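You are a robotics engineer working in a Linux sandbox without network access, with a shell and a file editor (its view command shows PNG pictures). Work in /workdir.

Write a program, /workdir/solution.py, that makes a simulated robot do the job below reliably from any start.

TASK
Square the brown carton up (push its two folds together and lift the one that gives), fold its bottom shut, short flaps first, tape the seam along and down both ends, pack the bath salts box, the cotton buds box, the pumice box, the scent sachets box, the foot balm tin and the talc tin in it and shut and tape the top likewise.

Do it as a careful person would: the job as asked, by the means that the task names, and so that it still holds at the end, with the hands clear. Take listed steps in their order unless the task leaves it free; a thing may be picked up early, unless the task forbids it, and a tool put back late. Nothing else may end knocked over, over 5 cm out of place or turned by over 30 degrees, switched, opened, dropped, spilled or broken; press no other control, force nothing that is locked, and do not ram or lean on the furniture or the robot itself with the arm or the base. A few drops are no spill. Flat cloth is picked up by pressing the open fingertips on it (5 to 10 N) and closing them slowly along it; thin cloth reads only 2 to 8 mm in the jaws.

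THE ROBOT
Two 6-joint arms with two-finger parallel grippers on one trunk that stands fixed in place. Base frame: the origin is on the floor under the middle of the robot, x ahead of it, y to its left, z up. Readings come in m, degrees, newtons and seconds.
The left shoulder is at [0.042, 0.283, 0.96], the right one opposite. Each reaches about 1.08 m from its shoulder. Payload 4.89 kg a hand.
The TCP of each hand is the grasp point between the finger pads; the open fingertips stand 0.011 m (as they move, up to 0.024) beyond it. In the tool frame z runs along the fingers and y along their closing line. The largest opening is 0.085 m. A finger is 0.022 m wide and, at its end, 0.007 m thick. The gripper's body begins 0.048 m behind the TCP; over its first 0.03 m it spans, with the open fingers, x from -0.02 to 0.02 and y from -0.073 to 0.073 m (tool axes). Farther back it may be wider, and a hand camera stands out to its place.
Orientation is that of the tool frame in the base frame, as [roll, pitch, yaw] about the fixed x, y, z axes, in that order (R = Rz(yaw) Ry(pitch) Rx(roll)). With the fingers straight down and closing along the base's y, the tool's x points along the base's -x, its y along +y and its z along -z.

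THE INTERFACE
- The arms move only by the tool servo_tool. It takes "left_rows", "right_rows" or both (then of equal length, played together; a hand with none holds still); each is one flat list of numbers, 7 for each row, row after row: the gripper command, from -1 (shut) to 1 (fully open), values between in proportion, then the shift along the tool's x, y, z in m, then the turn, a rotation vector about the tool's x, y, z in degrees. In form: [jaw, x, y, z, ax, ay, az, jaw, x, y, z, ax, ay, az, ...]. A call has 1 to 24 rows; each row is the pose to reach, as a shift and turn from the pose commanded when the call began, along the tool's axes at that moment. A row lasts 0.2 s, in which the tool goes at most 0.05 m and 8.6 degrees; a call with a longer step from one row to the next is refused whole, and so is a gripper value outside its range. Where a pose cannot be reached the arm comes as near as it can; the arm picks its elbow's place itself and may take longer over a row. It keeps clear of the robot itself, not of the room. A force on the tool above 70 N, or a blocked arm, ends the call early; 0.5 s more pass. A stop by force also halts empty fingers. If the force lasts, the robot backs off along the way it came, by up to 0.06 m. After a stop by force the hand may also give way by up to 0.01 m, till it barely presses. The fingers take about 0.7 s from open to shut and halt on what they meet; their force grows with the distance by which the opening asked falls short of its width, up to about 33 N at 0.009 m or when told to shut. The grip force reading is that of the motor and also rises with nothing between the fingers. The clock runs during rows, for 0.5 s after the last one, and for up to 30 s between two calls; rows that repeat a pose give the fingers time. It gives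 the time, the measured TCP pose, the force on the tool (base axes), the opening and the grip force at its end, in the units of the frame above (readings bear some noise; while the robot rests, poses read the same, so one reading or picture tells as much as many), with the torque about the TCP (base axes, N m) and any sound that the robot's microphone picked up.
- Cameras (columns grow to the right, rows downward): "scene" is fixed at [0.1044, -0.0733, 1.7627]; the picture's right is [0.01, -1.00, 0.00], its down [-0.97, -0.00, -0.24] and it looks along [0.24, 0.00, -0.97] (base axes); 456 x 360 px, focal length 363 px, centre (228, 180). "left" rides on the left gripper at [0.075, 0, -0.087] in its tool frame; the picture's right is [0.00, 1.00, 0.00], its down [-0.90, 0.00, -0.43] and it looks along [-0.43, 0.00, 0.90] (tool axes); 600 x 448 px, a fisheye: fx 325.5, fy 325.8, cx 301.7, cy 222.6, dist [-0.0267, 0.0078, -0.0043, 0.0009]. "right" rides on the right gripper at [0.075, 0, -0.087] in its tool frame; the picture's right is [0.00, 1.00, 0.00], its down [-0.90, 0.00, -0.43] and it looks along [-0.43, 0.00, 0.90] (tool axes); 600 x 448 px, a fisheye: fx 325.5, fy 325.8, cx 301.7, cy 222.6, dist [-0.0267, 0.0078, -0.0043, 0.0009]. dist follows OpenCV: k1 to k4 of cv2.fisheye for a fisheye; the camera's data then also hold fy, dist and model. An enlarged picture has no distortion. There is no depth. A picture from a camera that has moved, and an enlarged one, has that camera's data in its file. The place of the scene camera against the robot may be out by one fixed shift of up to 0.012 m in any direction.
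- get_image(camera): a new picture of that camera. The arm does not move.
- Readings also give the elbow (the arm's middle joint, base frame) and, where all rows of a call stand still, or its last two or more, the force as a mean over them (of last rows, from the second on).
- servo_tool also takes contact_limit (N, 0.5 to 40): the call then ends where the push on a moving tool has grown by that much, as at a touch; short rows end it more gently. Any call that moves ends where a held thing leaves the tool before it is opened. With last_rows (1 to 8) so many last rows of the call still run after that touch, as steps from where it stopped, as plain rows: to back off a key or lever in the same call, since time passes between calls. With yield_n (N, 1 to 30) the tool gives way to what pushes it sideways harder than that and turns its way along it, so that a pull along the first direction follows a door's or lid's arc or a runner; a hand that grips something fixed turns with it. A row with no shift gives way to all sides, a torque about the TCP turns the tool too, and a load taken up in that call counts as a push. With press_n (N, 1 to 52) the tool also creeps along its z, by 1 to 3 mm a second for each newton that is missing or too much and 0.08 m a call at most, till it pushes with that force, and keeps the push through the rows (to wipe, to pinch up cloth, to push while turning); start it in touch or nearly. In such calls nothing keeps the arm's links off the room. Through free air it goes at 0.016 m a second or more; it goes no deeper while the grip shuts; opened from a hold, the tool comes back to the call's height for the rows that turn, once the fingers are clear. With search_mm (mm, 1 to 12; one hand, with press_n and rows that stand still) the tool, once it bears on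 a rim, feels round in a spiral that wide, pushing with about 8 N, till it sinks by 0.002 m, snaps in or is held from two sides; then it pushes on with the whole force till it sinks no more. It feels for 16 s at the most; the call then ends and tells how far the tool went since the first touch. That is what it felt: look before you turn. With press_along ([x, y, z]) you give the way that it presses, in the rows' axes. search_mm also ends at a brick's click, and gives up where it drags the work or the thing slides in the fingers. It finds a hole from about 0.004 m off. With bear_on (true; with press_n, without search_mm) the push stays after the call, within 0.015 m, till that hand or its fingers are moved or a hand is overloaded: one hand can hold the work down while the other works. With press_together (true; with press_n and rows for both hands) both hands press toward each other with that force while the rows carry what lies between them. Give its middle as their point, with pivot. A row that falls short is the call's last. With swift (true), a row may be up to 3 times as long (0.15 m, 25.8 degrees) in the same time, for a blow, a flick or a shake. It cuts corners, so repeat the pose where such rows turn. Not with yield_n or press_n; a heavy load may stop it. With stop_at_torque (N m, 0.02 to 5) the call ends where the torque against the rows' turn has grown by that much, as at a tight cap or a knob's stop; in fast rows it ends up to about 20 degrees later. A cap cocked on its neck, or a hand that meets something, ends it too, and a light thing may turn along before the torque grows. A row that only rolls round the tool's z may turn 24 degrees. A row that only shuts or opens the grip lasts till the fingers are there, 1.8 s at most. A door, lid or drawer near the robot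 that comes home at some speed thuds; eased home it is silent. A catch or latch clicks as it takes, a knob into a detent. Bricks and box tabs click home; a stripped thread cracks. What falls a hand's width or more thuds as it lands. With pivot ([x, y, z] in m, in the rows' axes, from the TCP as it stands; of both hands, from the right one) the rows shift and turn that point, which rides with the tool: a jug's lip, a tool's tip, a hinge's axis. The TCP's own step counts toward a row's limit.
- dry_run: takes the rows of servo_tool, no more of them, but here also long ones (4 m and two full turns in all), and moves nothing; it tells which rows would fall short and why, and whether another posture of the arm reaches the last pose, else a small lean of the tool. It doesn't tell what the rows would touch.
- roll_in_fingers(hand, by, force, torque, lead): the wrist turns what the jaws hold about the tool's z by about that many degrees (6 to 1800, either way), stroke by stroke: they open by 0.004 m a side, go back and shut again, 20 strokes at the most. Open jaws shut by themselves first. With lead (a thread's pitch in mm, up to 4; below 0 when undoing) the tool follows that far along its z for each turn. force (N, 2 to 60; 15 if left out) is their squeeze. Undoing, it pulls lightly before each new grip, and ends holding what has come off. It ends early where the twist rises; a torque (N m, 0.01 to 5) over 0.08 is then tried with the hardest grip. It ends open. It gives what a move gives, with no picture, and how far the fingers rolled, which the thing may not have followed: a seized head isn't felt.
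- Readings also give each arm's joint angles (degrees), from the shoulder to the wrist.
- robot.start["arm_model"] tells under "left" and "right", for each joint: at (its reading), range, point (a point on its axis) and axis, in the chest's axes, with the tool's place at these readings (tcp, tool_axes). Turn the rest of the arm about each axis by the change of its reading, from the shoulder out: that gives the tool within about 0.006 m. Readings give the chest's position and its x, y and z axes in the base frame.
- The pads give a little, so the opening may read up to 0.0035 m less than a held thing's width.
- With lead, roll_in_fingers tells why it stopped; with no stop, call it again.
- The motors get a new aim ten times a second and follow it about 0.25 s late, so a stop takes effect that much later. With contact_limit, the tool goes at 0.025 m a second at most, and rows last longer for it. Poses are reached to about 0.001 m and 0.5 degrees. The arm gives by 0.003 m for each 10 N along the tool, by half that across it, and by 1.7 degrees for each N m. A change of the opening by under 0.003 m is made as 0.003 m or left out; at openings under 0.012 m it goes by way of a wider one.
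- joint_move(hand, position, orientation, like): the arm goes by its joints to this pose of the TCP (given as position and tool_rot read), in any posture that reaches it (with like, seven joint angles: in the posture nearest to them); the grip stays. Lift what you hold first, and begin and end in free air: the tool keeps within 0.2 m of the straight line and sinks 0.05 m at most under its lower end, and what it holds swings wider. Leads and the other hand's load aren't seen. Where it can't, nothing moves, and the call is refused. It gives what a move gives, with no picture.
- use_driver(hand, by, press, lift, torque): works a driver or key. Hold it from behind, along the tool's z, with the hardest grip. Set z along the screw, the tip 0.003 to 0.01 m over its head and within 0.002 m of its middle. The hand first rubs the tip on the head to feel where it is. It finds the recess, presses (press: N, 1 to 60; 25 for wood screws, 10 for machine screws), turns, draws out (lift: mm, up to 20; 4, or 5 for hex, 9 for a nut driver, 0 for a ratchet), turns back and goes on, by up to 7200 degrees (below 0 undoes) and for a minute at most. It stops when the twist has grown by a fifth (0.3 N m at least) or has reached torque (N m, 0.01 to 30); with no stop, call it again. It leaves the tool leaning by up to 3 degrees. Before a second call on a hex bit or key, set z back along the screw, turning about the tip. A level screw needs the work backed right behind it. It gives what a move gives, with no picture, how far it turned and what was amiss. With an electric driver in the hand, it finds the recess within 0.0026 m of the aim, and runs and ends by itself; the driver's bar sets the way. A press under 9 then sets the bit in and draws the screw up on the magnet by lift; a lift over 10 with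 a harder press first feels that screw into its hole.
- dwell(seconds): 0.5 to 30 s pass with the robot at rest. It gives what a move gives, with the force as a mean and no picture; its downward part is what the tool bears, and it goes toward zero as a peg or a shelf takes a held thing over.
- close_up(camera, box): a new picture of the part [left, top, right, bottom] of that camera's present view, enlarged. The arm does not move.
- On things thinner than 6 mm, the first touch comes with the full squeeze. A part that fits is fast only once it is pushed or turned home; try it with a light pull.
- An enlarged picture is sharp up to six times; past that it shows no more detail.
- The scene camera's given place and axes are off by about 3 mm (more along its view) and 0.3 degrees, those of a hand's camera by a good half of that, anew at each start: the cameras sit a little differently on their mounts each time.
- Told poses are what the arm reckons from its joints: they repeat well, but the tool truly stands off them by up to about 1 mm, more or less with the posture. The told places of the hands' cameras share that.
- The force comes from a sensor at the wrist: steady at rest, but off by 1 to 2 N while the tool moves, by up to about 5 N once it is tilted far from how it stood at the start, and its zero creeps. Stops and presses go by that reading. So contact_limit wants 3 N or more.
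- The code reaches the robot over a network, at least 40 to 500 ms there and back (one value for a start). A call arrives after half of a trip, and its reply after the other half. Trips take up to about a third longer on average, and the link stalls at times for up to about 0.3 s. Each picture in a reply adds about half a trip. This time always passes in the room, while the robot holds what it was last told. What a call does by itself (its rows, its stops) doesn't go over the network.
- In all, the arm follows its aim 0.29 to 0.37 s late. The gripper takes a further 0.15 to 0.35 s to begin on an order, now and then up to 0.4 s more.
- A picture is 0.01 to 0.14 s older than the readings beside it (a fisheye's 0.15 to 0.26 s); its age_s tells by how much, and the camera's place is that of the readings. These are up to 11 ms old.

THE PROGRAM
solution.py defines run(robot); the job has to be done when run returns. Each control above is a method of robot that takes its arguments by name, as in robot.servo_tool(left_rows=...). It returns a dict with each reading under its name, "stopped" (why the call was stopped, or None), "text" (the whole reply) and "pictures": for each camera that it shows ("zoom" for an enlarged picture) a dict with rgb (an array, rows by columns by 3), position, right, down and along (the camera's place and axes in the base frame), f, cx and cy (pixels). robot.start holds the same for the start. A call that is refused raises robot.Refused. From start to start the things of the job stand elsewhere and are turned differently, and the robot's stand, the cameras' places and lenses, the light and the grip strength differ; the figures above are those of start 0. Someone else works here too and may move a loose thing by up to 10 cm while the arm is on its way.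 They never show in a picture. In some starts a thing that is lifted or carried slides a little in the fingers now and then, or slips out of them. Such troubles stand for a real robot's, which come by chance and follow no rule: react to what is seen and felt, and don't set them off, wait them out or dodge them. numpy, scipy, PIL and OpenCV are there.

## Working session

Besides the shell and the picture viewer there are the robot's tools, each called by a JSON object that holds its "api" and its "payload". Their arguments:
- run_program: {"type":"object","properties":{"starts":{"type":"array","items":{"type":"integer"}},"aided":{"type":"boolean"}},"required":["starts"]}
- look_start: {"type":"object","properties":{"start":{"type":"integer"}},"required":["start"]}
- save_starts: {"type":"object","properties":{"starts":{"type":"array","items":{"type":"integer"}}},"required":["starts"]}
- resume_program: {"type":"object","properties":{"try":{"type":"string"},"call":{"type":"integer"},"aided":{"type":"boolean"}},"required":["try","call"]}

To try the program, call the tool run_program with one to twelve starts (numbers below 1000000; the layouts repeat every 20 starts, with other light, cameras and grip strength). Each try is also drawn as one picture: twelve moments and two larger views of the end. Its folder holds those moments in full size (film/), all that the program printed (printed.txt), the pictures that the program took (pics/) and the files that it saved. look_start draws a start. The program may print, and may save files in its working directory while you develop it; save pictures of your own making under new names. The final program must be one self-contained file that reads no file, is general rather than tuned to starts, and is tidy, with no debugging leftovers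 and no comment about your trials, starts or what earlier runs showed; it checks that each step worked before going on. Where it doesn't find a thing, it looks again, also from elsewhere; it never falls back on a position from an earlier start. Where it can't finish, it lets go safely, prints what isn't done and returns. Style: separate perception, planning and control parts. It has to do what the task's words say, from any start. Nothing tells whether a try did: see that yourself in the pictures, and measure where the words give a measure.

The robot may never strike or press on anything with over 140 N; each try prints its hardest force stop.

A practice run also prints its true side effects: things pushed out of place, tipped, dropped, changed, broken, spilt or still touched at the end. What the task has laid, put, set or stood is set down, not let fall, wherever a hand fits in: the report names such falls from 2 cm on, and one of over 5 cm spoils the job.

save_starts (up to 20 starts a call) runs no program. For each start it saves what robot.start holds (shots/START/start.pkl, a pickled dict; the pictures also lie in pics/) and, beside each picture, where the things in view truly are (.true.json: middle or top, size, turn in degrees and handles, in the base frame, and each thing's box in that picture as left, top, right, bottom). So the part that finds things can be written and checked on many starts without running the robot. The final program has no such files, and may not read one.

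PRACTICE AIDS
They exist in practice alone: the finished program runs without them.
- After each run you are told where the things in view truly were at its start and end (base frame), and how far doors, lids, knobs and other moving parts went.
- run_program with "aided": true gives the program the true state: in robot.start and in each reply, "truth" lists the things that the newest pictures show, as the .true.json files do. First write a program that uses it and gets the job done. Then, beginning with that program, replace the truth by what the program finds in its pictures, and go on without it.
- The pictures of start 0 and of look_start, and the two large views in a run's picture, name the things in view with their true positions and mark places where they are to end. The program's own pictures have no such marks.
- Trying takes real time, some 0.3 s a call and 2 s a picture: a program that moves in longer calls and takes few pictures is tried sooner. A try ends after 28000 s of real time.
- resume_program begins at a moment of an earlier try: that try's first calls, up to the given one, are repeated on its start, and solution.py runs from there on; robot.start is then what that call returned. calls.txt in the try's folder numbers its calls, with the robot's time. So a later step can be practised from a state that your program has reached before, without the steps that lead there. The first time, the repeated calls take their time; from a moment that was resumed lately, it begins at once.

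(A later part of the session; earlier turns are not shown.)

{"api": "run_program", "payload": {"starts": [40,42,48,53,54,56,57,61,66,67,63,64]}}

```text
start 40: the program ran to its end; ended at 977 s after 416 calls; force stops 0; side effects: none; picture: runs/054_start40/film.png
truly, at the start (base frame, m): brown carton middle [0.395, 0.16, 0.75], turned -90.0 degrees; bath salts box middle [0.402, -0.156, 0.766], turned 8.0 degrees; brown carton inside top [0.35, 0.16, 0.826], turned -90.0 degrees; cotton buds box middle [0.517, -0.175, 0.764], turned -55.0 degrees; pumice box middle [0.257, -0.283, 0.762], turned -91.0 degrees; scent sachets box middle [0.416, -0.312, 0.763], turned -7.0 degrees; foot balm tin middle [0.334, -0.293, 0.763], turned -70.0 degrees; talc tin middle [0.291, -0.203, 0.767], turned 19.0 degrees; carton leaflet middle [0.724, -0.064, 0.873], turned -88.0 degrees; brown carton left top flap middle [0.48, 0.195, 0.756], turned to 0.0 degrees (shut 90.0, open 0.0); brown carton front top flap middle [0.484, 0.16, 0.75], turned to 0.0 degrees (shut 90.0, open 0.0); brown carton back top flap middle [0.484, 0.01, 0.759], turned to 0.0 degrees (shut 90.0, open 0.0); brown carton right top flap middle [0.48, -0.025, 0.752], turned to -0.0 degrees (shut 90.0, open 0.0); brown carton left wall middle [0.395, 0.195, 0.756], turned to 2.0 degrees (shut 90.0, open 0.0); packing board middle [0.405, 0.095, 0.744], turned -90.0 degrees; brown carton back wall middle [0.395, 0.01, 0.759], turned to 178.0 degrees (shut 90.0, open 0.0)
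truly, at the end (base frame, m): brown carton middle [0.501, 0.105, 0.8], turned -113.0 degrees
truly, parts that move: brown carton left top flap turns from 90 (shut) to 0 (open) degrees: 0 at the start, 0 to 109.1 on the way, 89.9 at the end; brown carton front top flap turns from 90 (shut) to 0 (open) degrees: 0 at the start, 0 to 90.3 on the way, 90.2 at the end; brown carton back top flap turns from 90 (shut) to 0 (open) degrees: 0 at the start, -1.1 to 90.3 on the way, 90.2 at the end; brown carton right top flap turns from 90 (shut) to 0 (open) degrees: -0 at the start, -0 to 107.5 on the way, 89.9 at the end; brown carton left wall turns from 90 (shut) to 0 (open) degrees: 2 at the start, 2 to 127 on the way, 87.4 at the end; brown carton back wall turns from 90 (shut) to 0 (open) degrees: 178 at the start, 53 to 178 on the way, 92.6 at the end; brown carton left bottom flap turns from 90 (shut) to 0 (open) degrees: 0 at the start, 0 to 138.8 on the way, 89.7 at the end; brown carton right wall turns from 90 (shut) to 0 (open) degrees: 2 at the start, 2 to 127 on the way, 87.4 at the end

start 42: the program ran to its end; ended at 1392 s after 503 calls; force stops 0; side effects: none; picture: runs/054_start42/film.png
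truly, at the start (base frame, m): bath salts box middle [0.484, -0.267, 0.766], turned -39.0 degrees; brown carton inside top [0.679, 0.183, 0.826], turned -135.0 degrees; cotton buds box middle [0.564, -0.158, 0.764], turned -135.0 degrees; pumice box middle [0.414, -0.166, 0.762], turned -135.0 degrees; scent sachets box middle [0.49, -0.09, 0.763], turned -135.0 degrees; foot balm tin middle [0.328, -0.047, 0.763], turned 80.0 degrees; talc tin middle [0.381, 0.025, 0.767], turned 13.0 degrees; carton leaflet middle [0.769, -0.246, 0.873], turned -142.0 degrees; brown carton back bottom flap middle [0.542, 0.109, 0.759], turned to 0.0 degrees (shut 90.0, open 0.0); brown carton front bottom flap middle [0.648, 0.215, 0.75], turned to 0.0 degrees (shut 90.0, open 0.0); brown carton left bottom flap middle [0.675, 0.237, 0.756], turned to 0.0 degrees (shut 90.0, open 0.0); brown carton right bottom flap middle [0.52, 0.081, 0.752], turned to -0.0 degrees (shut 90.0, open 0.0); brown carton back wall middle [0.605, 0.046, 0.759], turned to 178.0 degrees (shut 90.0, open 0.0); brown carton back top flap middle [0.667, -0.017, 0.759], turned to 0.0 degrees (shut 90.0, open 0.0); packing board middle [0.672, 0.099, 0.744], turned -135.0 degrees; brown carton left wall middle [0.736, 0.177, 0.756], turned to 2.0 degrees (shut 90.0, open 0.0)
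truly, at the end (base frame, m): brown carton middle [0.732, 0.051, 0.8], turned -128.0 degrees
truly, parts that move: brown carton back bottom flap turns from 90 (shut) to 0 (open) degrees: 0 at the start, 0 to 90.3 on the way, 90 at the end; brown carton front bottom flap turns from 90 (shut) to 0 (open) degrees: 0 at the start, 0 to 90.3 on the way, 90 at the end; brown carton left bottom flap turns from 90 (shut) to 0 (open) degrees: 0 at the start, 0 to 139.4 on the way, 89.7 at the end; brown carton right bottom flap turns from 90 (shut) to 0 (open) degrees: -0 at the start, -0 to 139.9 on the way, 89.7 at the end; brown carton back wall turns from 90 (shut) to 0 (open) degrees: 178 at the start, 53 to 178 on the way, 92.5 at the end; brown carton back top flap turns from 90 (shut) to 0 (open) degrees: 0 at the start, 0 to 90.3 on the way, 90.2 at the end; brown carton left wall turns from 90 (shut) to 0 (open) degrees: 2 at the start, 2 to 127 on the way, 87.5 at the end; brown carton right wall turns from 90 (shut) to 0 (open) degrees: 2 at the start, 2 to 90.5 on the way, 87.5 at the end

start 48: the program ran to its end; ended at 965 s after 406 calls; force stops 0; side effects: none; picture: runs/054_start48/film.png
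truly, at the start (base frame, m): bath salts box middle [0.56, -0.175, 0.766], turned -90.0 degrees; brown carton inside top [0.4, 0.26, 0.826], turned -90.0 degrees; cotton buds box middle [0.586, -0.091, 0.764], turned -16.0 degrees; pumice box middle [0.441, -0.165, 0.762], turned -19.0 degrees; scent sachets box middle [0.443, -0.041, 0.763], turned 87.0 degrees; foot balm tin middle [0.336, -0.14, 0.763], turned -166.0 degrees; talc tin middle [0.319, -0.063, 0.767], turned 115.0 degrees; brown carton left top flap middle [0.53, 0.295, 0.756], turned to 0.0 degrees (shut 90.0, open 0.0); red tape gun middle [0.457, 0.522, 0.777], turned -2.0 degrees; brown carton left wall middle [0.445, 0.295, 0.756], turned to 2.0 degrees (shut 90.0, open 0.0); brown carton front top flap middle [0.534, 0.26, 0.75], turned to 0.0 degrees (shut 90.0, open 0.0); carton leaflet middle [0.745, 0.04, 0.873], turned -92.0 degrees; brown carton left bottom flap middle [0.36, 0.295, 0.756], turned to 0.0 degrees (shut 90.0, open 0.0); packing board middle [0.455, 0.195, 0.744], turned -90.0 degrees; brown carton front bottom flap middle [0.356, 0.26, 0.75], turned to 0.0 degrees (shut 90.0, open 0.0); brown carton back top flap middle [0.534, 0.11, 0.759], turned to 0.0 degrees (shut 90.0, open 0.0)
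truly, at the end (base frame, m): brown carton middle [0.557, 0.223, 0.8], turned -103.0 degrees
truly, parts that move: brown carton left top flap turns from 90 (shut) to 0 (open) degrees: 0 at the start, 0 to 107.7 on the way, 89.9 at the end; brown carton left wall turns from 90 (shut) to 0 (open) degrees: 2 at the start, 2 to 127.1 on the way, 88.4 at the end; brown carton front top flap turns from 90 (shut) to 0 (open) degrees: 0 at the start, -0.5 to 90.3 on the way, 90.2 at the end; brown carton left bottom flap turns from 90 (shut) to 0 (open) degrees: 0 at the start, 0 to 134.8 on the way, 89.7 at the end; brown carton front bottom flap turns from 90 (shut) to 0 (open) degrees: 0 at the start, 0 to 90.3 on the way, 90 at the end; brown carton back top flap turns from 90 (shut) to 0 (open) degrees: 0 at the start, -2.2 to 90.3 on the way, 90.2 at the end; brown carton back wall turns from 90 (shut) to 0 (open) degrees: 178 at the start, 52.9 to 178 on the way, 91.6 at the end; brown carton right top flap turns from 90 (shut) to 0 (open) degrees: -0 at the start, -0 to 109.2 on the way, 89.9 at the end

start 53: the program ran to its end; ended at 1143 s after 458 calls; force stops 0; side effects: none; picture: runs/054_start53/film.png
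truly, at the start (base frame, m): bath salts box middle [0.477, -0.196, 0.766], turned 2.0 degrees; brown carton inside top [0.335, 0.203, 0.826], turned -90.0 degrees; cotton buds box middle [0.446, -0.107, 0.764], turned -89.0 degrees; pumice box middle [0.374, -0.2, 0.762], turned -170.0 degrees; scent sachets box middle [0.316, -0.116, 0.763], turned -53.0 degrees; foot balm tin middle [0.352, -0.272, 0.763], turned 174.0 degrees; talc tin middle [0.233, -0.154, 0.767], turned -117.0 degrees; brown carton left top flap middle [0.464, 0.239, 0.756], turned to 0.0 degrees (shut 90.0, open 0.0); carton leaflet middle [0.727, 0.012, 0.873], turned -85.0 degrees; brown carton front top flap middle [0.468, 0.204, 0.75], turned to 0.0 degrees (shut 90.0, open 0.0); brown carton right top flap middle [0.465, 0.019, 0.752], turned to -0.0 degrees (shut 90.0, open 0.0); brown carton left wall middle [0.379, 0.239, 0.756], turned to 2.0 degrees (shut 90.0, open 0.0); brown carton back top flap middle [0.469, 0.054, 0.759], turned to 0.0 degrees (shut 90.0, open 0.0); red tape gun middle [0.39, 0.465, 0.777], turned -2.0 degrees; brown carton right wall middle [0.38, 0.018, 0.752], turned to 2.0 degrees (shut 90.0, open 0.0); packing board middle [0.39, 0.139, 0.744], turned -90.0 degrees
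truly, at the end (base frame, m): brown carton middle [0.494, 0.117, 0.8], turned -110.0 degrees
truly, parts that move: brown carton left top flap turns from 90 (shut) to 0 (open) degrees: 0 at the start, 0 to 108.8 on the way, 89.9 at the end; brown carton front top flap turns from 90 (shut) to 0 (open) degrees: 0 at the start, -3.9 to 90.3 on the way, 90.3 at the end; brown carton right top flap turns from 90 (shut) to 0 (open) degrees: -0 at the start, -0 to 108.8 on the way, 89.9 at the end; brown carton left wall turns from 90 (shut) to 0 (open) degrees: 2 at the start, 2 to 127 on the way, 89.8 at the end; brown carton back top flap turns from 90 (shut) to 0 (open) degrees: 0 at the start, 0 to 90.3 on the way, 90.2 at the end; brown carton right wall turns from 90 (shut) to 0 (open) degrees: 2 at the start, 2 to 127 on the way, 89.8 at the end; brown carton left bottom flap turns from 90 (shut) to 0 (open) degrees: 0 at the start, 0 to 139.1 on the way, 89.7 at the end; brown carton front bottom flap turns from 90 (shut) to 0 (open) degrees: 0 at the start, 0 to 90.3 on the way, 90 at the end

start 54: the program ran to its end; ended at 514 s after 189 calls; force stops 0; side effects: none; picture: runs/054_start54/film.png
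truly, at the start (base frame, m): bath salts box middle [0.484, -0.237, 0.766], turned -135.0 degrees; brown carton inside top [0.679, 0.183, 0.826], turned -135.0 degrees; cotton buds box middle [0.586, -0.158, 0.764], turned 136.0 degrees; pumice box middle [0.38, -0.137, 0.762], turned -161.0 degrees; scent sachets box middle [0.498, -0.125, 0.763], turned -33.0 degrees; foot balm tin middle [0.299, -0.06, 0.763], turned -42.0 degrees; talc tin middle [0.41, 0.014, 0.767], turned 100.0 degrees; carton leaflet middle [0.775, -0.267, 0.873], turned -137.0 degrees; brown carton left bottom flap middle [0.675, 0.237, 0.756], turned to 0.0 degrees (shut 90.0, open 0.0); brown carton front bottom flap middle [0.648, 0.215, 0.75], turned to 0.0 degrees (shut 90.0, open 0.0); brown carton left wall middle [0.736, 0.177, 0.756], turned to 2.0 degrees (shut 90.0, open 0.0); brown carton back bottom flap middle [0.542, 0.109, 0.759], turned to 0.0 degrees (shut 90.0, open 0.0); packing board middle [0.672, 0.099, 0.744], turned -135.0 degrees; brown carton back wall middle [0.605, 0.046, 0.759], turned to 178.0 degrees (shut 90.0, open 0.0); brown carton right bottom flap middle [0.52, 0.081, 0.752], turned to -0.0 degrees (shut 90.0, open 0.0); brown carton right top flap middle [0.64, -0.039, 0.752], turned to -0.0 degrees (shut 90.0, open 0.0)
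truly, at the end (base frame, m): brown carton middle [0.531, 0.139, 0.874], turned -136.0 degrees; bath salts box middle [0.485, -0.237, 0.766], turned -135.0 degrees; brown carton inside top [0.585, 0.085, 0.919], turned -136.0 degrees; cotton buds box middle [0.586, -0.158, 0.764], turned 136.0 degrees; pumice box middle [0.381, -0.137, 0.762], turned -161.0 degrees; scent sachets box middle [0.499, -0.125, 0.763], turned -33.0 degrees; foot balm tin middle [0.299, -0.06, 0.763], turned -42.0 degrees; talc tin middle [0.41, 0.014, 0.767], turned 100.0 degrees
truly, parts that move: brown carton left bottom flap turns from 90 (shut) to 0 (open) degrees: 0 at the start, 0 to 135.5 on the way, 90 at the end; brown carton front bottom flap turns from 90 (shut) to 0 (open) degrees: 0 at the start, 0 to 90.3 on the way, 90.2 at the end; brown carton left wall turns from 90 (shut) to 0 (open) degrees: 2 at the start, 2 to 127.1 on the way, 88.3 at the end; brown carton back bottom flap turns from 90 (shut) to 0 (open) degrees: 0 at the start, 0 to 90.3 on the way, 90.3 at the end; brown carton back wall turns from 90 (shut) to 0 (open) degrees: 178 at the start, 52.9 to 178 on the way, 91.7 at the end; brown carton right bottom flap turns from 90 (shut) to 0 (open) degrees: -0 at the start, -0 to 144.5 on the way, 90 at the end; brown carton right top flap turns from 90 (shut) to 0 (open) degrees: -0 at the start, -0 to -0 on the way, 0 at the end; brown carton left top flap turns from 90 (shut) to 0 (open) degrees: 0 at the start, 0 to 0 on the way, 0 at the end
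Stopped: the arms do not follow their route. Not done: turn the carton upright; pack the goods; fold the top's short flaps; fold the top's long flaps; tape the top; put the tape gun back.
Not packed: bath salts box, cotton buds box, pumice box, scent sachets box, foot balm tin, talc tin.

start 56: the program ran to its end; ended at 1094 s after 428 calls; force stops 0; side effects: none; picture: runs/054_start56/film.png
truly, at the start (base frame, m): bath salts box middle [0.66, -0.175, 0.766], turned -90.0 degrees; brown carton inside top [0.5, 0.26, 0.826], turned -90.0 degrees; cotton buds box middle [0.685, -0.077, 0.764], turned -73.0 degrees; pumice box middle [0.56, -0.175, 0.762], turned -90.0 degrees; scent sachets box middle [0.588, -0.065, 0.763], turned -7.0 degrees; foot balm tin middle [0.459, -0.216, 0.763], turned -90.0 degrees; talc tin middle [0.506, -0.083, 0.767], turned -66.0 degrees; brown carton left bottom flap middle [0.46, 0.295, 0.756], turned to 0.0 degrees (shut 90.0, open 0.0); brown carton left wall middle [0.545, 0.295, 0.756], turned to 2.0 degrees (shut 90.0, open 0.0); brown carton front bottom flap middle [0.456, 0.26, 0.75], turned to 0.0 degrees (shut 90.0, open 0.0); packing board middle [0.555, 0.195, 0.744], turned -90.0 degrees; brown carton left top flap middle [0.63, 0.295, 0.756], turned to 0.0 degrees (shut 90.0, open 0.0); brown carton right wall middle [0.545, 0.075, 0.752], turned to 2.0 degrees (shut 90.0, open 0.0); brown carton back bottom flap middle [0.456, 0.11, 0.759], turned to 0.0 degrees (shut 90.0, open 0.0); brown carton back wall middle [0.545, 0.11, 0.759], turned to 178.0 degrees (shut 90.0, open 0.0); brown carton front top flap middle [0.634, 0.26, 0.75], turned to 0.0 degrees (shut 90.0, open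 0.0)
truly, at the end (base frame, m): brown carton middle [0.566, 0.213, 0.8], turned -113.0 degrees
truly, parts that move: brown carton left bottom flap turns from 90 (shut) to 0 (open) degrees: 0 at the start, 0 to 136.3 on the way, 89.7 at the end; brown carton left wall turns from 90 (shut) to 0 (open) degrees: 2 at the start, 2 to 127.2 on the way, 88 at the end; brown carton front bottom flap turns from 90 (shut) to 0 (open) degrees: 0 at the start, 0 to 90.3 on the way, 90 at the end; brown carton left top flap turns from 90 (shut) to 0 (open) degrees: 0 at the start, 0 to 107.9 on the way, 89.9 at the end; brown carton right wall turns from 90 (shut) to 0 (open) degrees: 2 at the start, 2 to 127.2 on the way, 88 at the end; brown carton back bottom flap turns from 90 (shut) to 0 (open) degrees: 0 at the start, -0.3 to 90.3 on the way, 90 at the end; brown carton back wall turns from 90 (shut) to 0 (open) degrees: 178 at the start, 52.8 to 178 on the way, 92 at the end; brown carton front top flap turns from 90 (shut) to 0 (open) degrees: 0 at the start, -3.5 to 90.3 on the way, 90.3 at the end

start 57: the program ran to its end; ended at 1122 s after 451 calls; force stops 0; side effects: none; picture: runs/054_start57/film.png
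truly, at the start (base frame, m): brown carton middle [0.432, 0.152, 0.75], turned -90.0 degrees; bath salts box middle [0.566, -0.266, 0.766], turned 124.0 degrees; brown carton inside top [0.387, 0.152, 0.826], turned -90.0 degrees; cotton buds box middle [0.546, -0.171, 0.764], turned -90.0 degrees; pumice box middle [0.385, -0.298, 0.762], turned -94.0 degrees; scent sachets box middle [0.442, -0.152, 0.763], turned -113.0 degrees; foot balm tin middle [0.369, -0.16, 0.763], turned 90.0 degrees; talc tin middle [0.292, -0.188, 0.767], turned 49.0 degrees; brown carton left top flap middle [0.517, 0.187, 0.756], turned to 0.0 degrees (shut 90.0, open 0.0); brown carton front top flap middle [0.521, 0.152, 0.75], turned to 0.0 degrees (shut 90.0, open 0.0); red tape gun middle [0.444, 0.414, 0.777], turned -2.0 degrees; carton leaflet middle [0.775, -0.09, 0.873], turned -88.0 degrees; brown carton left wall middle [0.432, 0.187, 0.756], turned to 2.0 degrees (shut 90.0, open 0.0); brown carton back top flap middle [0.52, 0.002, 0.759], turned to 0.0 degrees (shut 90.0, open 0.0); packing board middle [0.442, 0.087, 0.744], turned -90.0 degrees; brown carton right top flap middle [0.516, -0.033, 0.752], turned to -0.0 degrees (shut 90.0, open 0.0)
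truly, at the end (base frame, m): brown carton middle [0.483, 0.106, 0.8], turned -110.0 degrees
truly, parts that move: brown carton left top flap turns from 90 (shut) to 0 (open) degrees: 0 at the start, 0 to 108.9 on the way, 89.9 at the end; brown carton front top flap turns from 90 (shut) to 0 (open) degrees: 0 at the start, 0 to 90.3 on the way, 90.2 at the end; brown carton left wall turns from 90 (shut) to 0 (open) degrees: 2 at the start, 2 to 127.4 on the way, 89.6 at the end; brown carton back top flap turns from 90 (shut) to 0 (open) degrees: 0 at the start, -0.9 to 90.3 on the way, 90.2 at the end; brown carton right top flap turns from 90 (shut) to 0 (open) degrees: -0 at the start, -0 to 108.1 on the way, 89.9 at the end; brown carton left bottom flap turns from 90 (shut) to 0 (open) degrees: 0 at the start, 0 to 140.1 on the way, 89.7 at the end; brown carton front bottom flap turns from 90 (shut) to 0 (open) degrees: 0 at the start, 0 to 90.3 on the way, 90 at the end; brown carton right bottom flap turns from 90 (shut) to 0 (open) degrees: -0 at the start, -0 to 138.4 on the way, 89.7 at the end

start 61: the program ran to its end; ended at 1004 s after 420 calls; force stops 0; side effects: none; picture: runs/054_start61/film.png
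truly, at the start (base frame, m): brown carton middle [0.446, 0.26, 0.75], turned -102.0 degrees; bath salts box middle [0.575, -0.178, 0.766], turned 7.0 degrees; brown carton inside top [0.402, 0.269, 0.826], turned -102.0 degrees; cotton buds box middle [0.588, -0.09, 0.764], turned -13.0 degrees; pumice box middle [0.469, -0.166, 0.762], turned -143.0 degrees; scent sachets box middle [0.416, -0.062, 0.763], turned -156.0 degrees; foot balm tin middle [0.3, -0.179, 0.763], turned -42.0 degrees; talc tin middle [0.314, -0.077, 0.767], turned -19.0 degrees; brown carton left top flap middle [0.536, 0.278, 0.756], turned to 0.0 degrees (shut 90.0, open 0.0); red tape gun middle [0.457, 0.522, 0.777], turned -2.0 degrees; brown carton left wall middle [0.453, 0.295, 0.756], turned to 2.0 degrees (shut 90.0, open 0.0); brown carton front top flap middle [0.533, 0.242, 0.75], turned to 0.0 degrees (shut 90.0, open 0.0); brown carton left bottom flap middle [0.37, 0.312, 0.756], turned to 0.0 degrees (shut 90.0, open 0.0); packing board middle [0.455, 0.195, 0.744], turned -90.0 degrees; brown carton front bottom flap middle [0.359, 0.278, 0.75], turned to 0.0 degrees (shut 90.0, open 0.0); brown carton back top flap middle [0.503, 0.095, 0.759], turned to 0.0 degrees (shut 90.0, open 0.0)
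truly, at the end (base frame, m): brown carton middle [0.56, 0.222, 0.8], turned -103.0 degrees
truly, parts that move: brown carton left top flap turns from 90 (shut) to 0 (open) degrees: 0 at the start, 0 to 108.9 on the way, 89.9 at the end; brown carton left wall turns from 90 (shut) to 0 (open) degrees: 2 at the start, 2 to 127.3 on the way, 87.5 at the end; brown carton front top flap turns from 90 (shut) to 0 (open) degrees: 0 at the start, 0 to 90.3 on the way, 90.2 at the end; brown carton left bottom flap turns from 90 (shut) to 0 (open) degrees: 0 at the start, 0 to 140 on the way, 89.7 at the end; brown carton front bottom flap turns from 90 (shut) to 0 (open) degrees: 0 at the start, -0.2 to 90.3 on the way, 90 at the end; brown carton back top flap turns from 90 (shut) to 0 (open) degrees: 0 at the start, -1.3 to 90.3 on the way, 90.2 at the end; brown carton right wall turns from 90 (shut) to 0 (open) degrees: 2 at the start, 2 to 127.3 on the way, 87.5 at the end; brown carton right top flap turns from 90 (shut) to 0 (open) degrees: -0 at the start, -0 to 107.7 on the way, 89.9 at the end

start 66: the program ran to its end; ended at 1152 s after 476 calls; force stops 0; side effects: none; picture: runs/054_start66/film.png
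truly, at the start (base frame, m): bath salts box middle [0.469, -0.231, 0.766], turned -136.0 degrees; brown carton inside top [0.672, 0.185, 0.826], turned -136.0 degrees; cotton buds box middle [0.528, -0.156, 0.764], turned 157.0 degrees; pumice box middle [0.409, -0.111, 0.762], turned 133.0 degrees; scent sachets box middle [0.477, -0.084, 0.763], turned -136.0 degrees; foot balm tin middle [0.301, -0.061, 0.763], turned -108.0 degrees; talc tin middle [0.43, 0.003, 0.767], turned 89.0 degrees; carton leaflet middle [0.776, -0.24, 0.873], turned -136.0 degrees; brown carton right top flap middle [0.628, -0.036, 0.752], turned to -0.0 degrees (shut 90.0, open 0.0); brown carton back top flap middle [0.656, -0.015, 0.759], turned to 0.0 degrees (shut 90.0, open 0.0); brown carton left bottom flap middle [0.669, 0.239, 0.756], turned to 0.0 degrees (shut 90.0, open 0.0); brown carton front bottom flap middle [0.641, 0.217, 0.75], turned to 0.0 degrees (shut 90.0, open 0.0); brown carton right wall middle [0.569, 0.025, 0.752], turned to 2.0 degrees (shut 90.0, open 0.0); brown carton back wall middle [0.595, 0.049, 0.759], turned to 178.0 degrees (shut 90.0, open 0.0); brown carton left wall middle [0.728, 0.178, 0.756], turned to 2.0 degrees (shut 90.0, open 0.0); brown carton back bottom flap middle [0.533, 0.113, 0.759], turned to 0.0 degrees (shut 90.0, open 0.0)
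truly, at the end (base frame, m): brown carton middle [0.713, 0.0, 0.8], turned -136.0 degrees
truly, parts that move: brown carton right top flap turns from 90 (shut) to 0 (open) degrees: -0 at the start, -0 to 108.1 on the way, 90 at the end; brown carton back top flap turns from 90 (shut) to 0 (open) degrees: 0 at the start, 0 to 90.3 on the way, 90.2 at the end; brown carton left bottom flap turns from 90 (shut) to 0 (open) degrees: 0 at the start, 0 to 137.5 on the way, 89.7 at the end; brown carton front bottom flap turns from 90 (shut) to 0 (open) degrees: 0 at the start, 0 to 90.3 on the way, 90 at the end; brown carton right wall turns from 90 (shut) to 0 (open) degrees: 2 at the start, 2 to 89.5 on the way, 88.2 at the end; brown carton back wall turns from 90 (shut) to 0 (open) degrees: 178 at the start, 52.8 to 178 on the way, 91.8 at the end; brown carton left wall turns from 90 (shut) to 0 (open) degrees: 2 at the start, 2 to 127.2 on the way, 88.2 at the end; brown carton back bottom flap turns from 90 (shut) to 0 (open) degrees: 0 at the start, 0 to 90.3 on the way, 90 at the end

start 67: the program ran to its end; ended at 112 s after 46 calls; force stops 0; side effects: none; picture: runs/054_start67/film.png
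truly, at the start (base frame, m): bath salts box middle [0.609, -0.262, 0.766], turned -36.0 degrees; brown carton inside top [0.821, 0.183, 0.826], turned -135.0 degrees; cotton buds box middle [0.721, -0.166, 0.764], turned -162.0 degrees; pumice box middle [0.555, -0.166, 0.762], turned -135.0 degrees; scent sachets box middle [0.62, -0.104, 0.763], turned 43.0 degrees; foot balm tin middle [0.452, -0.105, 0.763], turned -150.0 degrees; talc tin middle [0.514, -0.025, 0.767], turned -125.0 degrees; brown carton back bottom flap middle [0.683, 0.109, 0.759], turned to 0.0 degrees (shut 90.0, open 0.0); brown carton right bottom flap middle [0.661, 0.081, 0.752], turned to -0.0 degrees (shut 90.0, open 0.0); brown carton front bottom flap middle [0.789, 0.215, 0.75], turned to 0.0 degrees (shut 90.0, open 0.0); brown carton left bottom flap middle [0.817, 0.237, 0.756], turned to 0.0 degrees (shut 90.0, open 0.0); brown carton back wall middle [0.746, 0.046, 0.759], turned to 178.0 degrees (shut 90.0, open 0.0); brown carton right wall middle [0.721, 0.021, 0.752], turned to 2.0 degrees (shut 90.0, open 0.0); packing board middle [0.813, 0.099, 0.744], turned -135.0 degrees; brown carton left wall middle [0.877, 0.177, 0.756], turned to 2.0 degrees (shut 90.0, open 0.0); brown carton back top flap middle [0.809, -0.017, 0.759], turned to 0.0 degrees (shut 90.0, open 0.0)
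truly, at the end (base frame, m): bath salts box middle [0.609, -0.262, 0.766], turned -36.0 degrees; brown carton inside top [0.803, 0.201, 0.826], turned -135.0 degrees; cotton buds box middle [0.721, -0.166, 0.764], turned -162.0 degrees; pumice box middle [0.555, -0.166, 0.762], turned -135.0 degrees; scent sachets box middle [0.6, -0.024, 0.763], turned 43.0 degrees; foot balm tin middle [0.452, -0.105, 0.763], turned -150.0 degrees; talc tin middle [0.514, -0.025, 0.767], turned -125.0 degrees
truly, parts that move: brown carton back bottom flap turns from 90 (shut) to 0 (open) degrees: 0 at the start, 0 to 0 on the way, 0 at the end; brown carton right bottom flap turns from 90 (shut) to 0 (open) degrees: -0 at the start, -0 to -0 on the way, -0 at the end; brown carton front bottom flap turns from 90 (shut) to 0 (open) degrees: 0 at the start, 0 to 0 on the way, 0 at the end; brown carton left bottom flap turns from 90 (shut) to 0 (open) degrees: 0 at the start, 0 to 0 on the way, 0 at the end; brown carton back wall turns from 90 (shut) to 0 (open) degrees: 178 at the start, 178 to 178 on the way, 178 at the end; brown carton right wall turns from 90 (shut) to 0 (open) degrees: 2 at the start, 2 to 2 on the way, 2 at the end; brown carton left wall turns from 90 (shut) to 0 (open) degrees: 2 at the start, 2 to 2 on the way, 2 at the end; brown carton back top flap turns from 90 (shut) to 0 (open) degrees: 0 at the start, 0 to 0 on the way, 0 at the end
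Stopped: the flat carton has moved. Not done: square the carton up; turn its bottom up; fold the bottom's short flaps; fold the bottom's long flaps; tape the bottom; put the tape gun back; turn the carton upright; pack the goods; fold the top's short flaps; fold the top's long flaps; tape the top.
Not packed: bath salts box, cotton buds box, pumice box, scent sachets box, foot balm tin, talc tin.

start 63: the program ran to its end; ended at 629 s after 240 calls; force stops 0; side effects: none; picture: runs/054_start63/film.png
truly, at the start (base frame, m): brown carton middle [0.434, 0.177, 0.75], turned 78.0 degrees; bath salts box middle [0.449, -0.197, 0.766], turned 78.0 degrees; brown carton inside top [0.478, 0.168, 0.826], turned 78.0 degrees; cotton buds box middle [0.56, -0.063, 0.764], turned -90.0 degrees; pumice box middle [0.364, -0.115, 0.762], turned 131.0 degrees; scent sachets box middle [0.447, -0.004, 0.763], turned 41.0 degrees; foot balm tin middle [0.356, -0.213, 0.763], turned 165.0 degrees; talc tin middle [0.34, -0.031, 0.767], turned -25.0 degrees; brown carton back bottom flap middle [0.552, 0.305, 0.759], turned to 0.0 degrees (shut 90.0, open 0.0); carton leaflet middle [0.751, -0.001, 0.873], turned -88.0 degrees; brown carton back wall middle [0.465, 0.324, 0.759], turned to 178.0 degrees (shut 90.0, open 0.0); brown carton front bottom flap middle [0.521, 0.158, 0.75], turned to 0.0 degrees (shut 90.0, open 0.0); red tape gun middle [0.457, 0.522, 0.777], turned -2.0 degrees; brown carton left bottom flap middle [0.51, 0.125, 0.756], turned to 0.0 degrees (shut 90.0, open 0.0); packing board middle [0.455, 0.195, 0.744], turned -90.0 degrees; brown carton back top flap middle [0.379, 0.342, 0.759], turned to 0.0 degrees (shut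 90.0, open 0.0)
truly, at the end (base frame, m): brown carton middle [0.561, 0.18, 0.874], turned 80.0 degrees; bath salts box middle [0.449, -0.197, 0.766], turned 78.0 degrees; brown carton inside top [0.486, 0.193, 0.919], turned 80.0 degrees; cotton buds box middle [0.56, -0.063, 0.764], turned -90.0 degrees; pumice box middle [0.364, -0.115, 0.762], turned 131.0 degrees; scent sachets box middle [0.447, -0.004, 0.763], turned 41.0 degrees; foot balm tin middle [0.356, -0.213, 0.763], turned 165.0 degrees; talc tin middle [0.34, -0.031, 0.767], turned -25.0 degrees; red tape gun middle [0.56, 0.489, 0.797], turned 48.0 degrees; brown carton right wall middle [0.505, 0.306, 0.874], turned to 87.8 degrees (shut 90.0, open 0.0); brown carton right bottom flap middle [0.497, 0.269, 0.921], turned to 89.9 degrees (shut 90.0, open 0.0); brown carton right top flap middle [0.505, 0.306, 0.79], turned to 0.1 degrees (shut 90.0, open 0.0); brown carton back bottom flap middle [0.448, 0.205, 0.925], turned to 90.2 degrees (shut 90.0, open 0.0); brown carton front bottom flap middle [0.524, 0.187, 0.925], turned to 90.3 degrees (shut 90.0, open 0.0); brown carton back wall middle [0.411, 0.212, 0.874], turned to 92.2 degrees (shut 90.0, open 0.0); brown carton back top flap middle [0.411, 0.212, 0.786], turned to -0.2 degrees (shut 90.0, open 0.0)
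truly, parts that move: brown carton back bottom flap turns from 90 (shut) to 0 (open) degrees: 0 at the start, 0 to 90.3 on the way, 90.2 at the end; brown carton back wall turns from 90 (shut) to 0 (open) degrees: 178 at the start, 53 to 178 on the way, 92.2 at the end; brown carton front bottom flap turns from 90 (shut) to 0 (open) degrees: 0 at the start, 0 to 90.3 on the way, 90.3 at the end; brown carton left bottom flap turns from 90 (shut) to 0 (open) degrees: 0 at the start, 0 to 139.9 on the way, 90 at the end; brown carton back top flap turns from 90 (shut) to 0 (open) degrees: 0 at the start, -0.4 to 1.6 on the way, -0.2 at the end; brown carton right wall turns from 90 (shut) to 0 (open) degrees: 2 at the start, 2 to 90.7 on the way, 87.8 at the end; brown carton right top flap turns from 90 (shut) to 0 (open) degrees: -0 at the start, -0 to 0.1 on the way, 0.1 at the end; brown carton left top flap turns from 90 (shut) to 0 (open) degrees: 0 at the start, 0 to 0 on the way, 0 at the end
Stopped: something is in the way at the tape gun. Not done: tape the bottom; put the tape gun back; turn the carton upright; pack the goods; fold the top's short flaps; fold the top's long flaps; tape the top.
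Not packed: bath salts box, cotton buds box, pumice box, scent sachets box, foot balm tin, talc tin.

start 64: the program ran to its end; ended at 1014 s after 420 calls; force stops 0; side effects: none; picture: runs/054_start64/film.png
truly, at the start (base frame, m): bath salts box middle [0.421, -0.182, 0.766], turned -122.0 degrees; brown carton inside top [0.5, 0.26, 0.826], turned -90.0 degrees; cotton buds box middle [0.66, -0.063, 0.764], turned -90.0 degrees; pumice box middle [0.752, -0.21, 0.759], turned 4.0 degrees; scent sachets box middle [0.575, -0.073, 0.763], turned -54.0 degrees; foot balm tin middle [0.536, -0.159, 0.763], turned 0.0 degrees; talc tin middle [0.421, -0.085, 0.767], turned -34.0 degrees; brown carton left top flap middle [0.63, 0.295, 0.756], turned to 0.0 degrees (shut 90.0, open 0.0); brown carton front top flap middle [0.634, 0.26, 0.75], turned to 0.0 degrees (shut 90.0, open 0.0); brown carton left wall middle [0.545, 0.295, 0.756], turned to 2.0 degrees (shut 90.0, open 0.0); red tape gun middle [0.557, 0.522, 0.777], turned -2.0 degrees; brown carton left bottom flap middle [0.46, 0.295, 0.756], turned to 0.0 degrees (shut 90.0, open 0.0); packing board middle [0.555, 0.195, 0.744], turned -90.0 degrees; brown carton front bottom flap middle [0.456, 0.26, 0.75], turned to 0.0 degrees (shut 90.0, open 0.0); brown carton right top flap middle [0.63, 0.075, 0.752], turned to -0.0 degrees (shut 90.0, open 0.0); brown carton back top flap middle [0.634, 0.11, 0.759], turned to 0.0 degrees (shut 90.0, open 0.0)
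truly, at the end (base frame, m): brown carton middle [0.566, 0.171, 0.8], turned -112.0 degrees
truly, parts that move: brown carton left top flap turns from 90 (shut) to 0 (open) degrees: 0 at the start, 0 to 108.5 on the way, 89.9 at the end; brown carton front top flap turns from 90 (shut) to 0 (open) degrees: 0 at the start, -0.4 to 90.3 on the way, 90.2 at the end; brown carton left wall turns from 90 (shut) to 0 (open) degrees: 2 at the start, 2 to 127.3 on the way, 87.5 at the end; brown carton left bottom flap turns from 90 (shut) to 0 (open) degrees: 0 at the start, 0 to 138.3 on the way, 89.7 at the end; brown carton front bottom flap turns from 90 (shut) to 0 (open) degrees: 0 at the start, 0 to 90.3 on the way, 90 at the end; brown carton right top flap turns from 90 (shut) to 0 (open) degrees: -0 at the start, -0 to 107.5 on the way, 89.9 at the end; brown carton back top flap turns from 90 (shut) to 0 (open) degrees: 0 at the start, -0.5 to 90.3 on the way, 90.2 at the end; brown carton back wall turns from 90 (shut) to 0 (open) degrees: 178 at the start, 52.7 to 178 on the way, 92.5 at the end
```

```bash
cd /workdir; grep -H "SETBACK" runs/054_*/log.txt | cut -c1-220; cat lg.sh; cat dev/wrap.py
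```

```text
runs/054_start42/log.txt:40 120 SETBACK <run_path>.Setback: the carton has moved ['<lambda>', 'turn', 'carry', 'come_beside', 'confirm_carton']
runs/054_start54/log.txt:162 440 SETBACK <run_path>.Setback: the arms do not follow their route ['<lambda>', 'turn', 'carry', 'approach', 'travel']
runs/054_start54/log.txt:170 460 SETBACK <run_path>.Setback: the arms do not follow their route ['<lambda>', 'turn', 'carry', 'approach', 'travel']
runs/054_start54/log.txt:178 480 SETBACK <run_path>.Setback: the arms do not follow their route ['<lambda>', 'turn', 'carry', 'approach', 'travel']
runs/054_start54/log.txt:186 499 SETBACK <run_path>.Setback: the arms do not follow their route ['<lambda>', 'turn', 'carry', 'approach', 'travel']
runs/054_start63/log.txt:150 387 SETBACK <run_path>.Setback: stopped in row 11 (left hand): the held thing left the tool; the commanded pose is now the measured one ['tape', 'empty_hands', '<lambda>', 'put_gun_down', 'ap
runs/054_start63/log.txt:182 459 SETBACK <run_path>.Setback: something is in the way at the tape gun ['set_right', 'tip_over']
runs/054_start63/log.txt:192 489 SETBACK <run_path>.Setback: something is in the way at the tape gun ['set_right', 'tip_over']
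runs/054_start63/log.txt:202 519 SETBACK <run_path>.Setback: something is in the way at the tape gun ['set_right', 'tip_over']
runs/054_start63/log.txt:209 540 SETBACK <run_path>.Setback: something is in the way at the tape gun ['set_right', 'tip_over']
runs/054_start63/log.txt:219 568 SETBACK <run_path>.Setback: something is in the way at the tape gun ['set_right', 'tip_over']
runs/054_start63/log.txt:229 597 SETBACK <run_path>.Setback: something is in the way at the tape gun ['set_right', 'tip_over']
runs/054_start63/log.txt:239 626 SETBACK <run_path>.Setback: something is in the way at the tape gun ['set_right', 'tip_over']
runs/054_start66/log.txt:281 688 SETBACK <run_path>.Setback: stopped in row 8 (left hand): the held thing left the tool; the commanded pose is now the measured one ['pack_one', 'approach', 'travel', 'follow', 'follow', '
runs/054_start67/log.txt:29 75 SETBACK <run_path>.Setback: the flat carton has moved ['square']
runs/054_start67/log.txt:34 85 SETBACK <run_path>.Setback: the flat carton has moved ['square']
runs/054_start67/log.txt:39 95 SETBACK <run_path>.Setback: the flat carton has moved ['square']
runs/054_start67/log.txt:44 105 SETBACK <run_path>.Setback: the flat carton has moved ['square']
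#!/bin/bash
# lg.sh RUN(or last) [grep -v pattern]
d=$( [ "$1" = last ] && ls -d runs/* | tail -1 || ls -d runs/$1* ); 
sed -e 's/the commanded pose.*//; s/ (0\.[0-9]s)//; s/tape\/lay_strip\///; s/the force on the tool changed by as much as was asked/TOUCH/; s/  */ /g; s/\[ /[/g' $d/log.txt | grep -v "route ok\|${2:-@@@}" | cut -c1-${3:-190}


# ---- development wrapper
import pickle, base64, sys, time, traceback, json
np.set_printoptions(precision=1, suppress=True, linewidth=200)
_log = open("log.txt", "w")
_job = None
def log(*a):
    _log.write("%d %.0f " % (Spy.calls, Spy.time) + " ".join(str(x) for x in a) + "\n"); _log.flush()
def mm(v): return np.round(np.asarray(v) * 1e3, 1)
class Spy:
    calls, time, truth, last = 0, 0, {}, None
    def __init__(s, robot): s.robot, s.start, s.Refused = robot, robot.start, robot.Refused
    def __getattr__(s, name):
        def call(**kw):
            r = getattr(s.robot, name)(**kw); Spy.calls += 1; Spy.time = r.get("time_s", Spy.time); Spy.last = r
            for t in r.get("truth") or []: Spy.truth[t["name"]] = dict(t, call=Spy.calls)
            for l in r["text"].split("\n"):
                if not l.startswith(("left_", "right_", "time_s", "chest", "left joints", "right joints", "stops so far", "taken", "hardest press", "heard: rip")) or "snap" in l: log("  MSG", l[:230])
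            return r
        return call
def caller():
    return "/".join(f.name for f in traceback.extract_stack()[:-2] if f.name not in ("_run_module_as_main", "_run_code", "run", "attempt", "<lambda>", "<module>", "_attempt", "_w", "<genexpr>"))[-45:]
_play = Rig.play
def play(self, rows, step=ROW_SHIFT, rest=0, touch=None):
    try: return _play(self, rows, step, rest, touch)
    finally:
        c = caller()
        if "follow" not in c:
            log(c, *["%s z%.0f e%.1f F%s T%s o%.1f g%.0f" % (h[0], self.tool(h)[2, 3] * 1e3, apart(self.tool(h), self.aim[h].tool)[0] * 1e3, self.force(h), np.round(np.array(self.reading[h + "_wrist_torque"]) * 10, 1), self.opening(h) * 1e3, self.reading[h + "_grasp_force"]) for h in HANDS if any(h in r for r in rows)])
Rig.play = play
_bear = Rig.bear
def bear(self, h, force):
    _bear(self, h, force); log(caller(), "bear z%.0f F%s T%s" % (self.tool(h)[2, 3] * 1e3, self.force(h), np.round(np.array(self.reading[h + "_wrist_torque"]) * 10, 1)))
Rig.bear = bear
_follow = Rig.follow
def follow(self, path, openings):
    ok = _follow(self, path, openings)
    cross = [h for i, h in enumerate(HANDS) if path[:, i, 4].min() * path[:, i, 4].max() < 0]
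    if not ok: log("  joints", np.array([self.joints(h) for h in HANDS]).ravel())
    if cross or not ok: log("  route", "ok" if ok else "OFF", "crossing", cross, np.array([self.joints(h) for h in HANDS]).ravel() - path[-1].ravel())
    return ok
Rig.follow = follow
_view = Rig.picture
def view(self, camera):
    v = _view(self, camera); sc = _job.scene; board = sc.board
    pickle.dump(dict(picture=Spy.last["pictures"][camera], balls=np.concatenate([self.arm(h).balls[0] for h in HANDS]), board=board, truth=Spy.last.get("truth"), who=caller(),
                     carton=tuple(sc.carton) if sc.carton else None, frames=dict(sc.frames), packed=list(_job.packed)), open("v%04d.pkl" % Spy.calls, "wb"))
    return v
Rig.picture = view
def true_carton():
    T = {k: v for k, v in Spy.truth.items() if v["call"] >= Spy.calls - 1}; g = lambda n: np.array(T["brown carton" + n]["centre"]) if "brown carton" + n in T else None
    s = ""
    for a, b in ((" left wall", " right wall"), ("", " back wall")):
        if g(a) is not None and g(b) is not None: d = g(a) - g(b); s += " c%s dir %.1f" % (mm((g(a) + g(b)) / 2), np.degrees(np.arctan2(d[1], d[0])))
    return s + " " + " ".join("%s=%.0f" % ("".join({"back": "k", "bottom": "B"}.get(w, w[0]) for w in k.split()[2:]), v["now"]) for k, v in sorted(T.items()) if "now" in v and k.startswith("brown"))
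def described(name, frame):
    t = Spy.truth.get("red tape gun" if name == GUN else name)
    s = "%s %s %.1f" % (name, mm(frame[:2, 3]), yaw_of(frame))
    return s + (" err %s %.1f" % (mm(frame[:2, 3] - t["centre"][:2]), (yaw_of(frame) - t["yaw"] + 90) % 180 - 90) if t else "")
def spy_on(name, say):
    inner = globals()[name]
    def _w(*a, **k):
        t0 = time.process_time(); r = inner(*a, **k); s = say(r, *a)
        if s: log(name, s, "(%.1fs)" % (time.process_time() - t0))
        return r
    globals()[name] = _w
spy_on("find_carton", lambda r, v, c, *a: "sup %.2f merit %.2f %s yaw %.1f skew %.1f roll %d %s %s moved %s | %s" % (r.support, r.merit, mm(r.thing[:2]), r.thing.yaw, r.thing.skew, c.roll, np.int32(c.top), np.int32(c.bottom), mm(np.subtract(r.thing[:2], c[:2])), true_carton()))
spy_on("search", lambda r, v, b, n, *a: "sup %.2f merit %.2f up %.2f %s" % (r.support, r.merit, r.thing[2, 2], described(n, r.thing)))
spy_on("plan_carry", lambda r, *a: "None" if not r[1] else "%.0f %s %.0f roll %d %s" % (r[0] * 1e3, mm(r[1][:2]), r[1].yaw, r[1].roll, np.int32(list(r[2].values())).tolist()))
spy_on("plan_packing", lambda r, n, *a: "take_good" in caller() and "%s %s room %.0f lean %.0f" % (n, list(r[0].bends), r[2] * 1e3, np.degrees(np.arcsin(-r[0].style.tool[0, 2]))))
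_slide = Gauge.slide
def slide(self, view):
    r = _slide(self, view); t = Spy.truth.get("red tape gun"); s = ""
    if t and t["call"] >= Spy.calls - 1:
        c, h = apply(np.linalg.inv(_job.rig.tool("left") @ _job.gun_grip), [t["centre"], t["handles"][0]]); s = "true du %.1f dw %.1f" % (c[0] * 1e3, 1e3 * (c[2] + (c[2] - h[2]) * 1.5))
    a, b = apply(r, [GUN_GRIP, GUN_ROLLER]) - [GUN_GRIP, GUN_ROLLER]
    log("gauge du %.1f dw %.1f %s" % (a[0] * 1e3, b[2] * 1e3, s))
    return r
Gauge.slide = slide
spy_on("tape_seen", lambda r, *a: str(np.round(r, 2).tolist()))
_near = Scene.near
def near(self, name, views):
    r = _near(self, name, views)
    if "review" not in caller(): log("near sup %.2f" % r.support, described(name, r.thing))
    return r
Scene.near = near
_review = Scene.review
def review(self, views):
    old = dict(self.frames); _review(self, views)
    for n, f in self.frames.items():
        if f is not old[n]: log("REVIEW moved by", mm(f[:2, 3] - old[n][:2, 3]), described(n, f))
Scene.review = review
_clear = Job.get_clear
def get_clear(self):
    log("SETBACK", traceback.format_exc().splitlines()[-1], [f.name for f in traceback.extract_tb(sys.exc_info()[2])][1:])
    if HALT: raise SystemExit
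    _clear(self)
Job.get_clear = get_clear
_attempt = Job.attempt
def attempt(self, step, n=[-1]):
    n[0] += 1; sc = self.scene
    _, FIRST, STATE = min(STATES, key=lambda s: abs(s[0] - self.rig.robot.start["time_s"]))
    if n[0] < FIRST: return None
    if n[0] == FIRST and STATE:
        sc.board, sc.frames, c, _, g, self.packed, Spy.calls = pickle.loads(base64.b64decode(STATE))
        sc.camera_error = g[1] * np.ones(3) * (np.ndim(g[1]) > 0)
        sc.carton = Carton(*c) if c else None; sc.places = dict(sc.frames)
        self.gun_grip = g[0]; self.homes = g[2] if isinstance(g[2], dict) else {} if g[2] is None else {GUN: g[2]}
        if len(g) > 3: sc.places = g[3]
        if sc.carton: sc.locate_carton()
    if self.gun_grip is not None: pickle.dump((sc.board, sc.frames, tuple(sc.carton) if sc.carton else None, None, (self.gun_grip, sc.camera_error, self.homes, sc.places), self.packed, Spy.calls), open("state%d.pkl" % n[0], "wb"))
    log("=== STEP", n[0])
    if n[0] > LAST: raise SystemExit
    return _attempt(self, step)
Job.attempt = attempt
def run(robot):
    global _job
    _job = Job(Spy(robot))
    try: _job.run()
    except SystemExit: log("halted")
    except Exception: log(traceback.format_exc()); raise
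```

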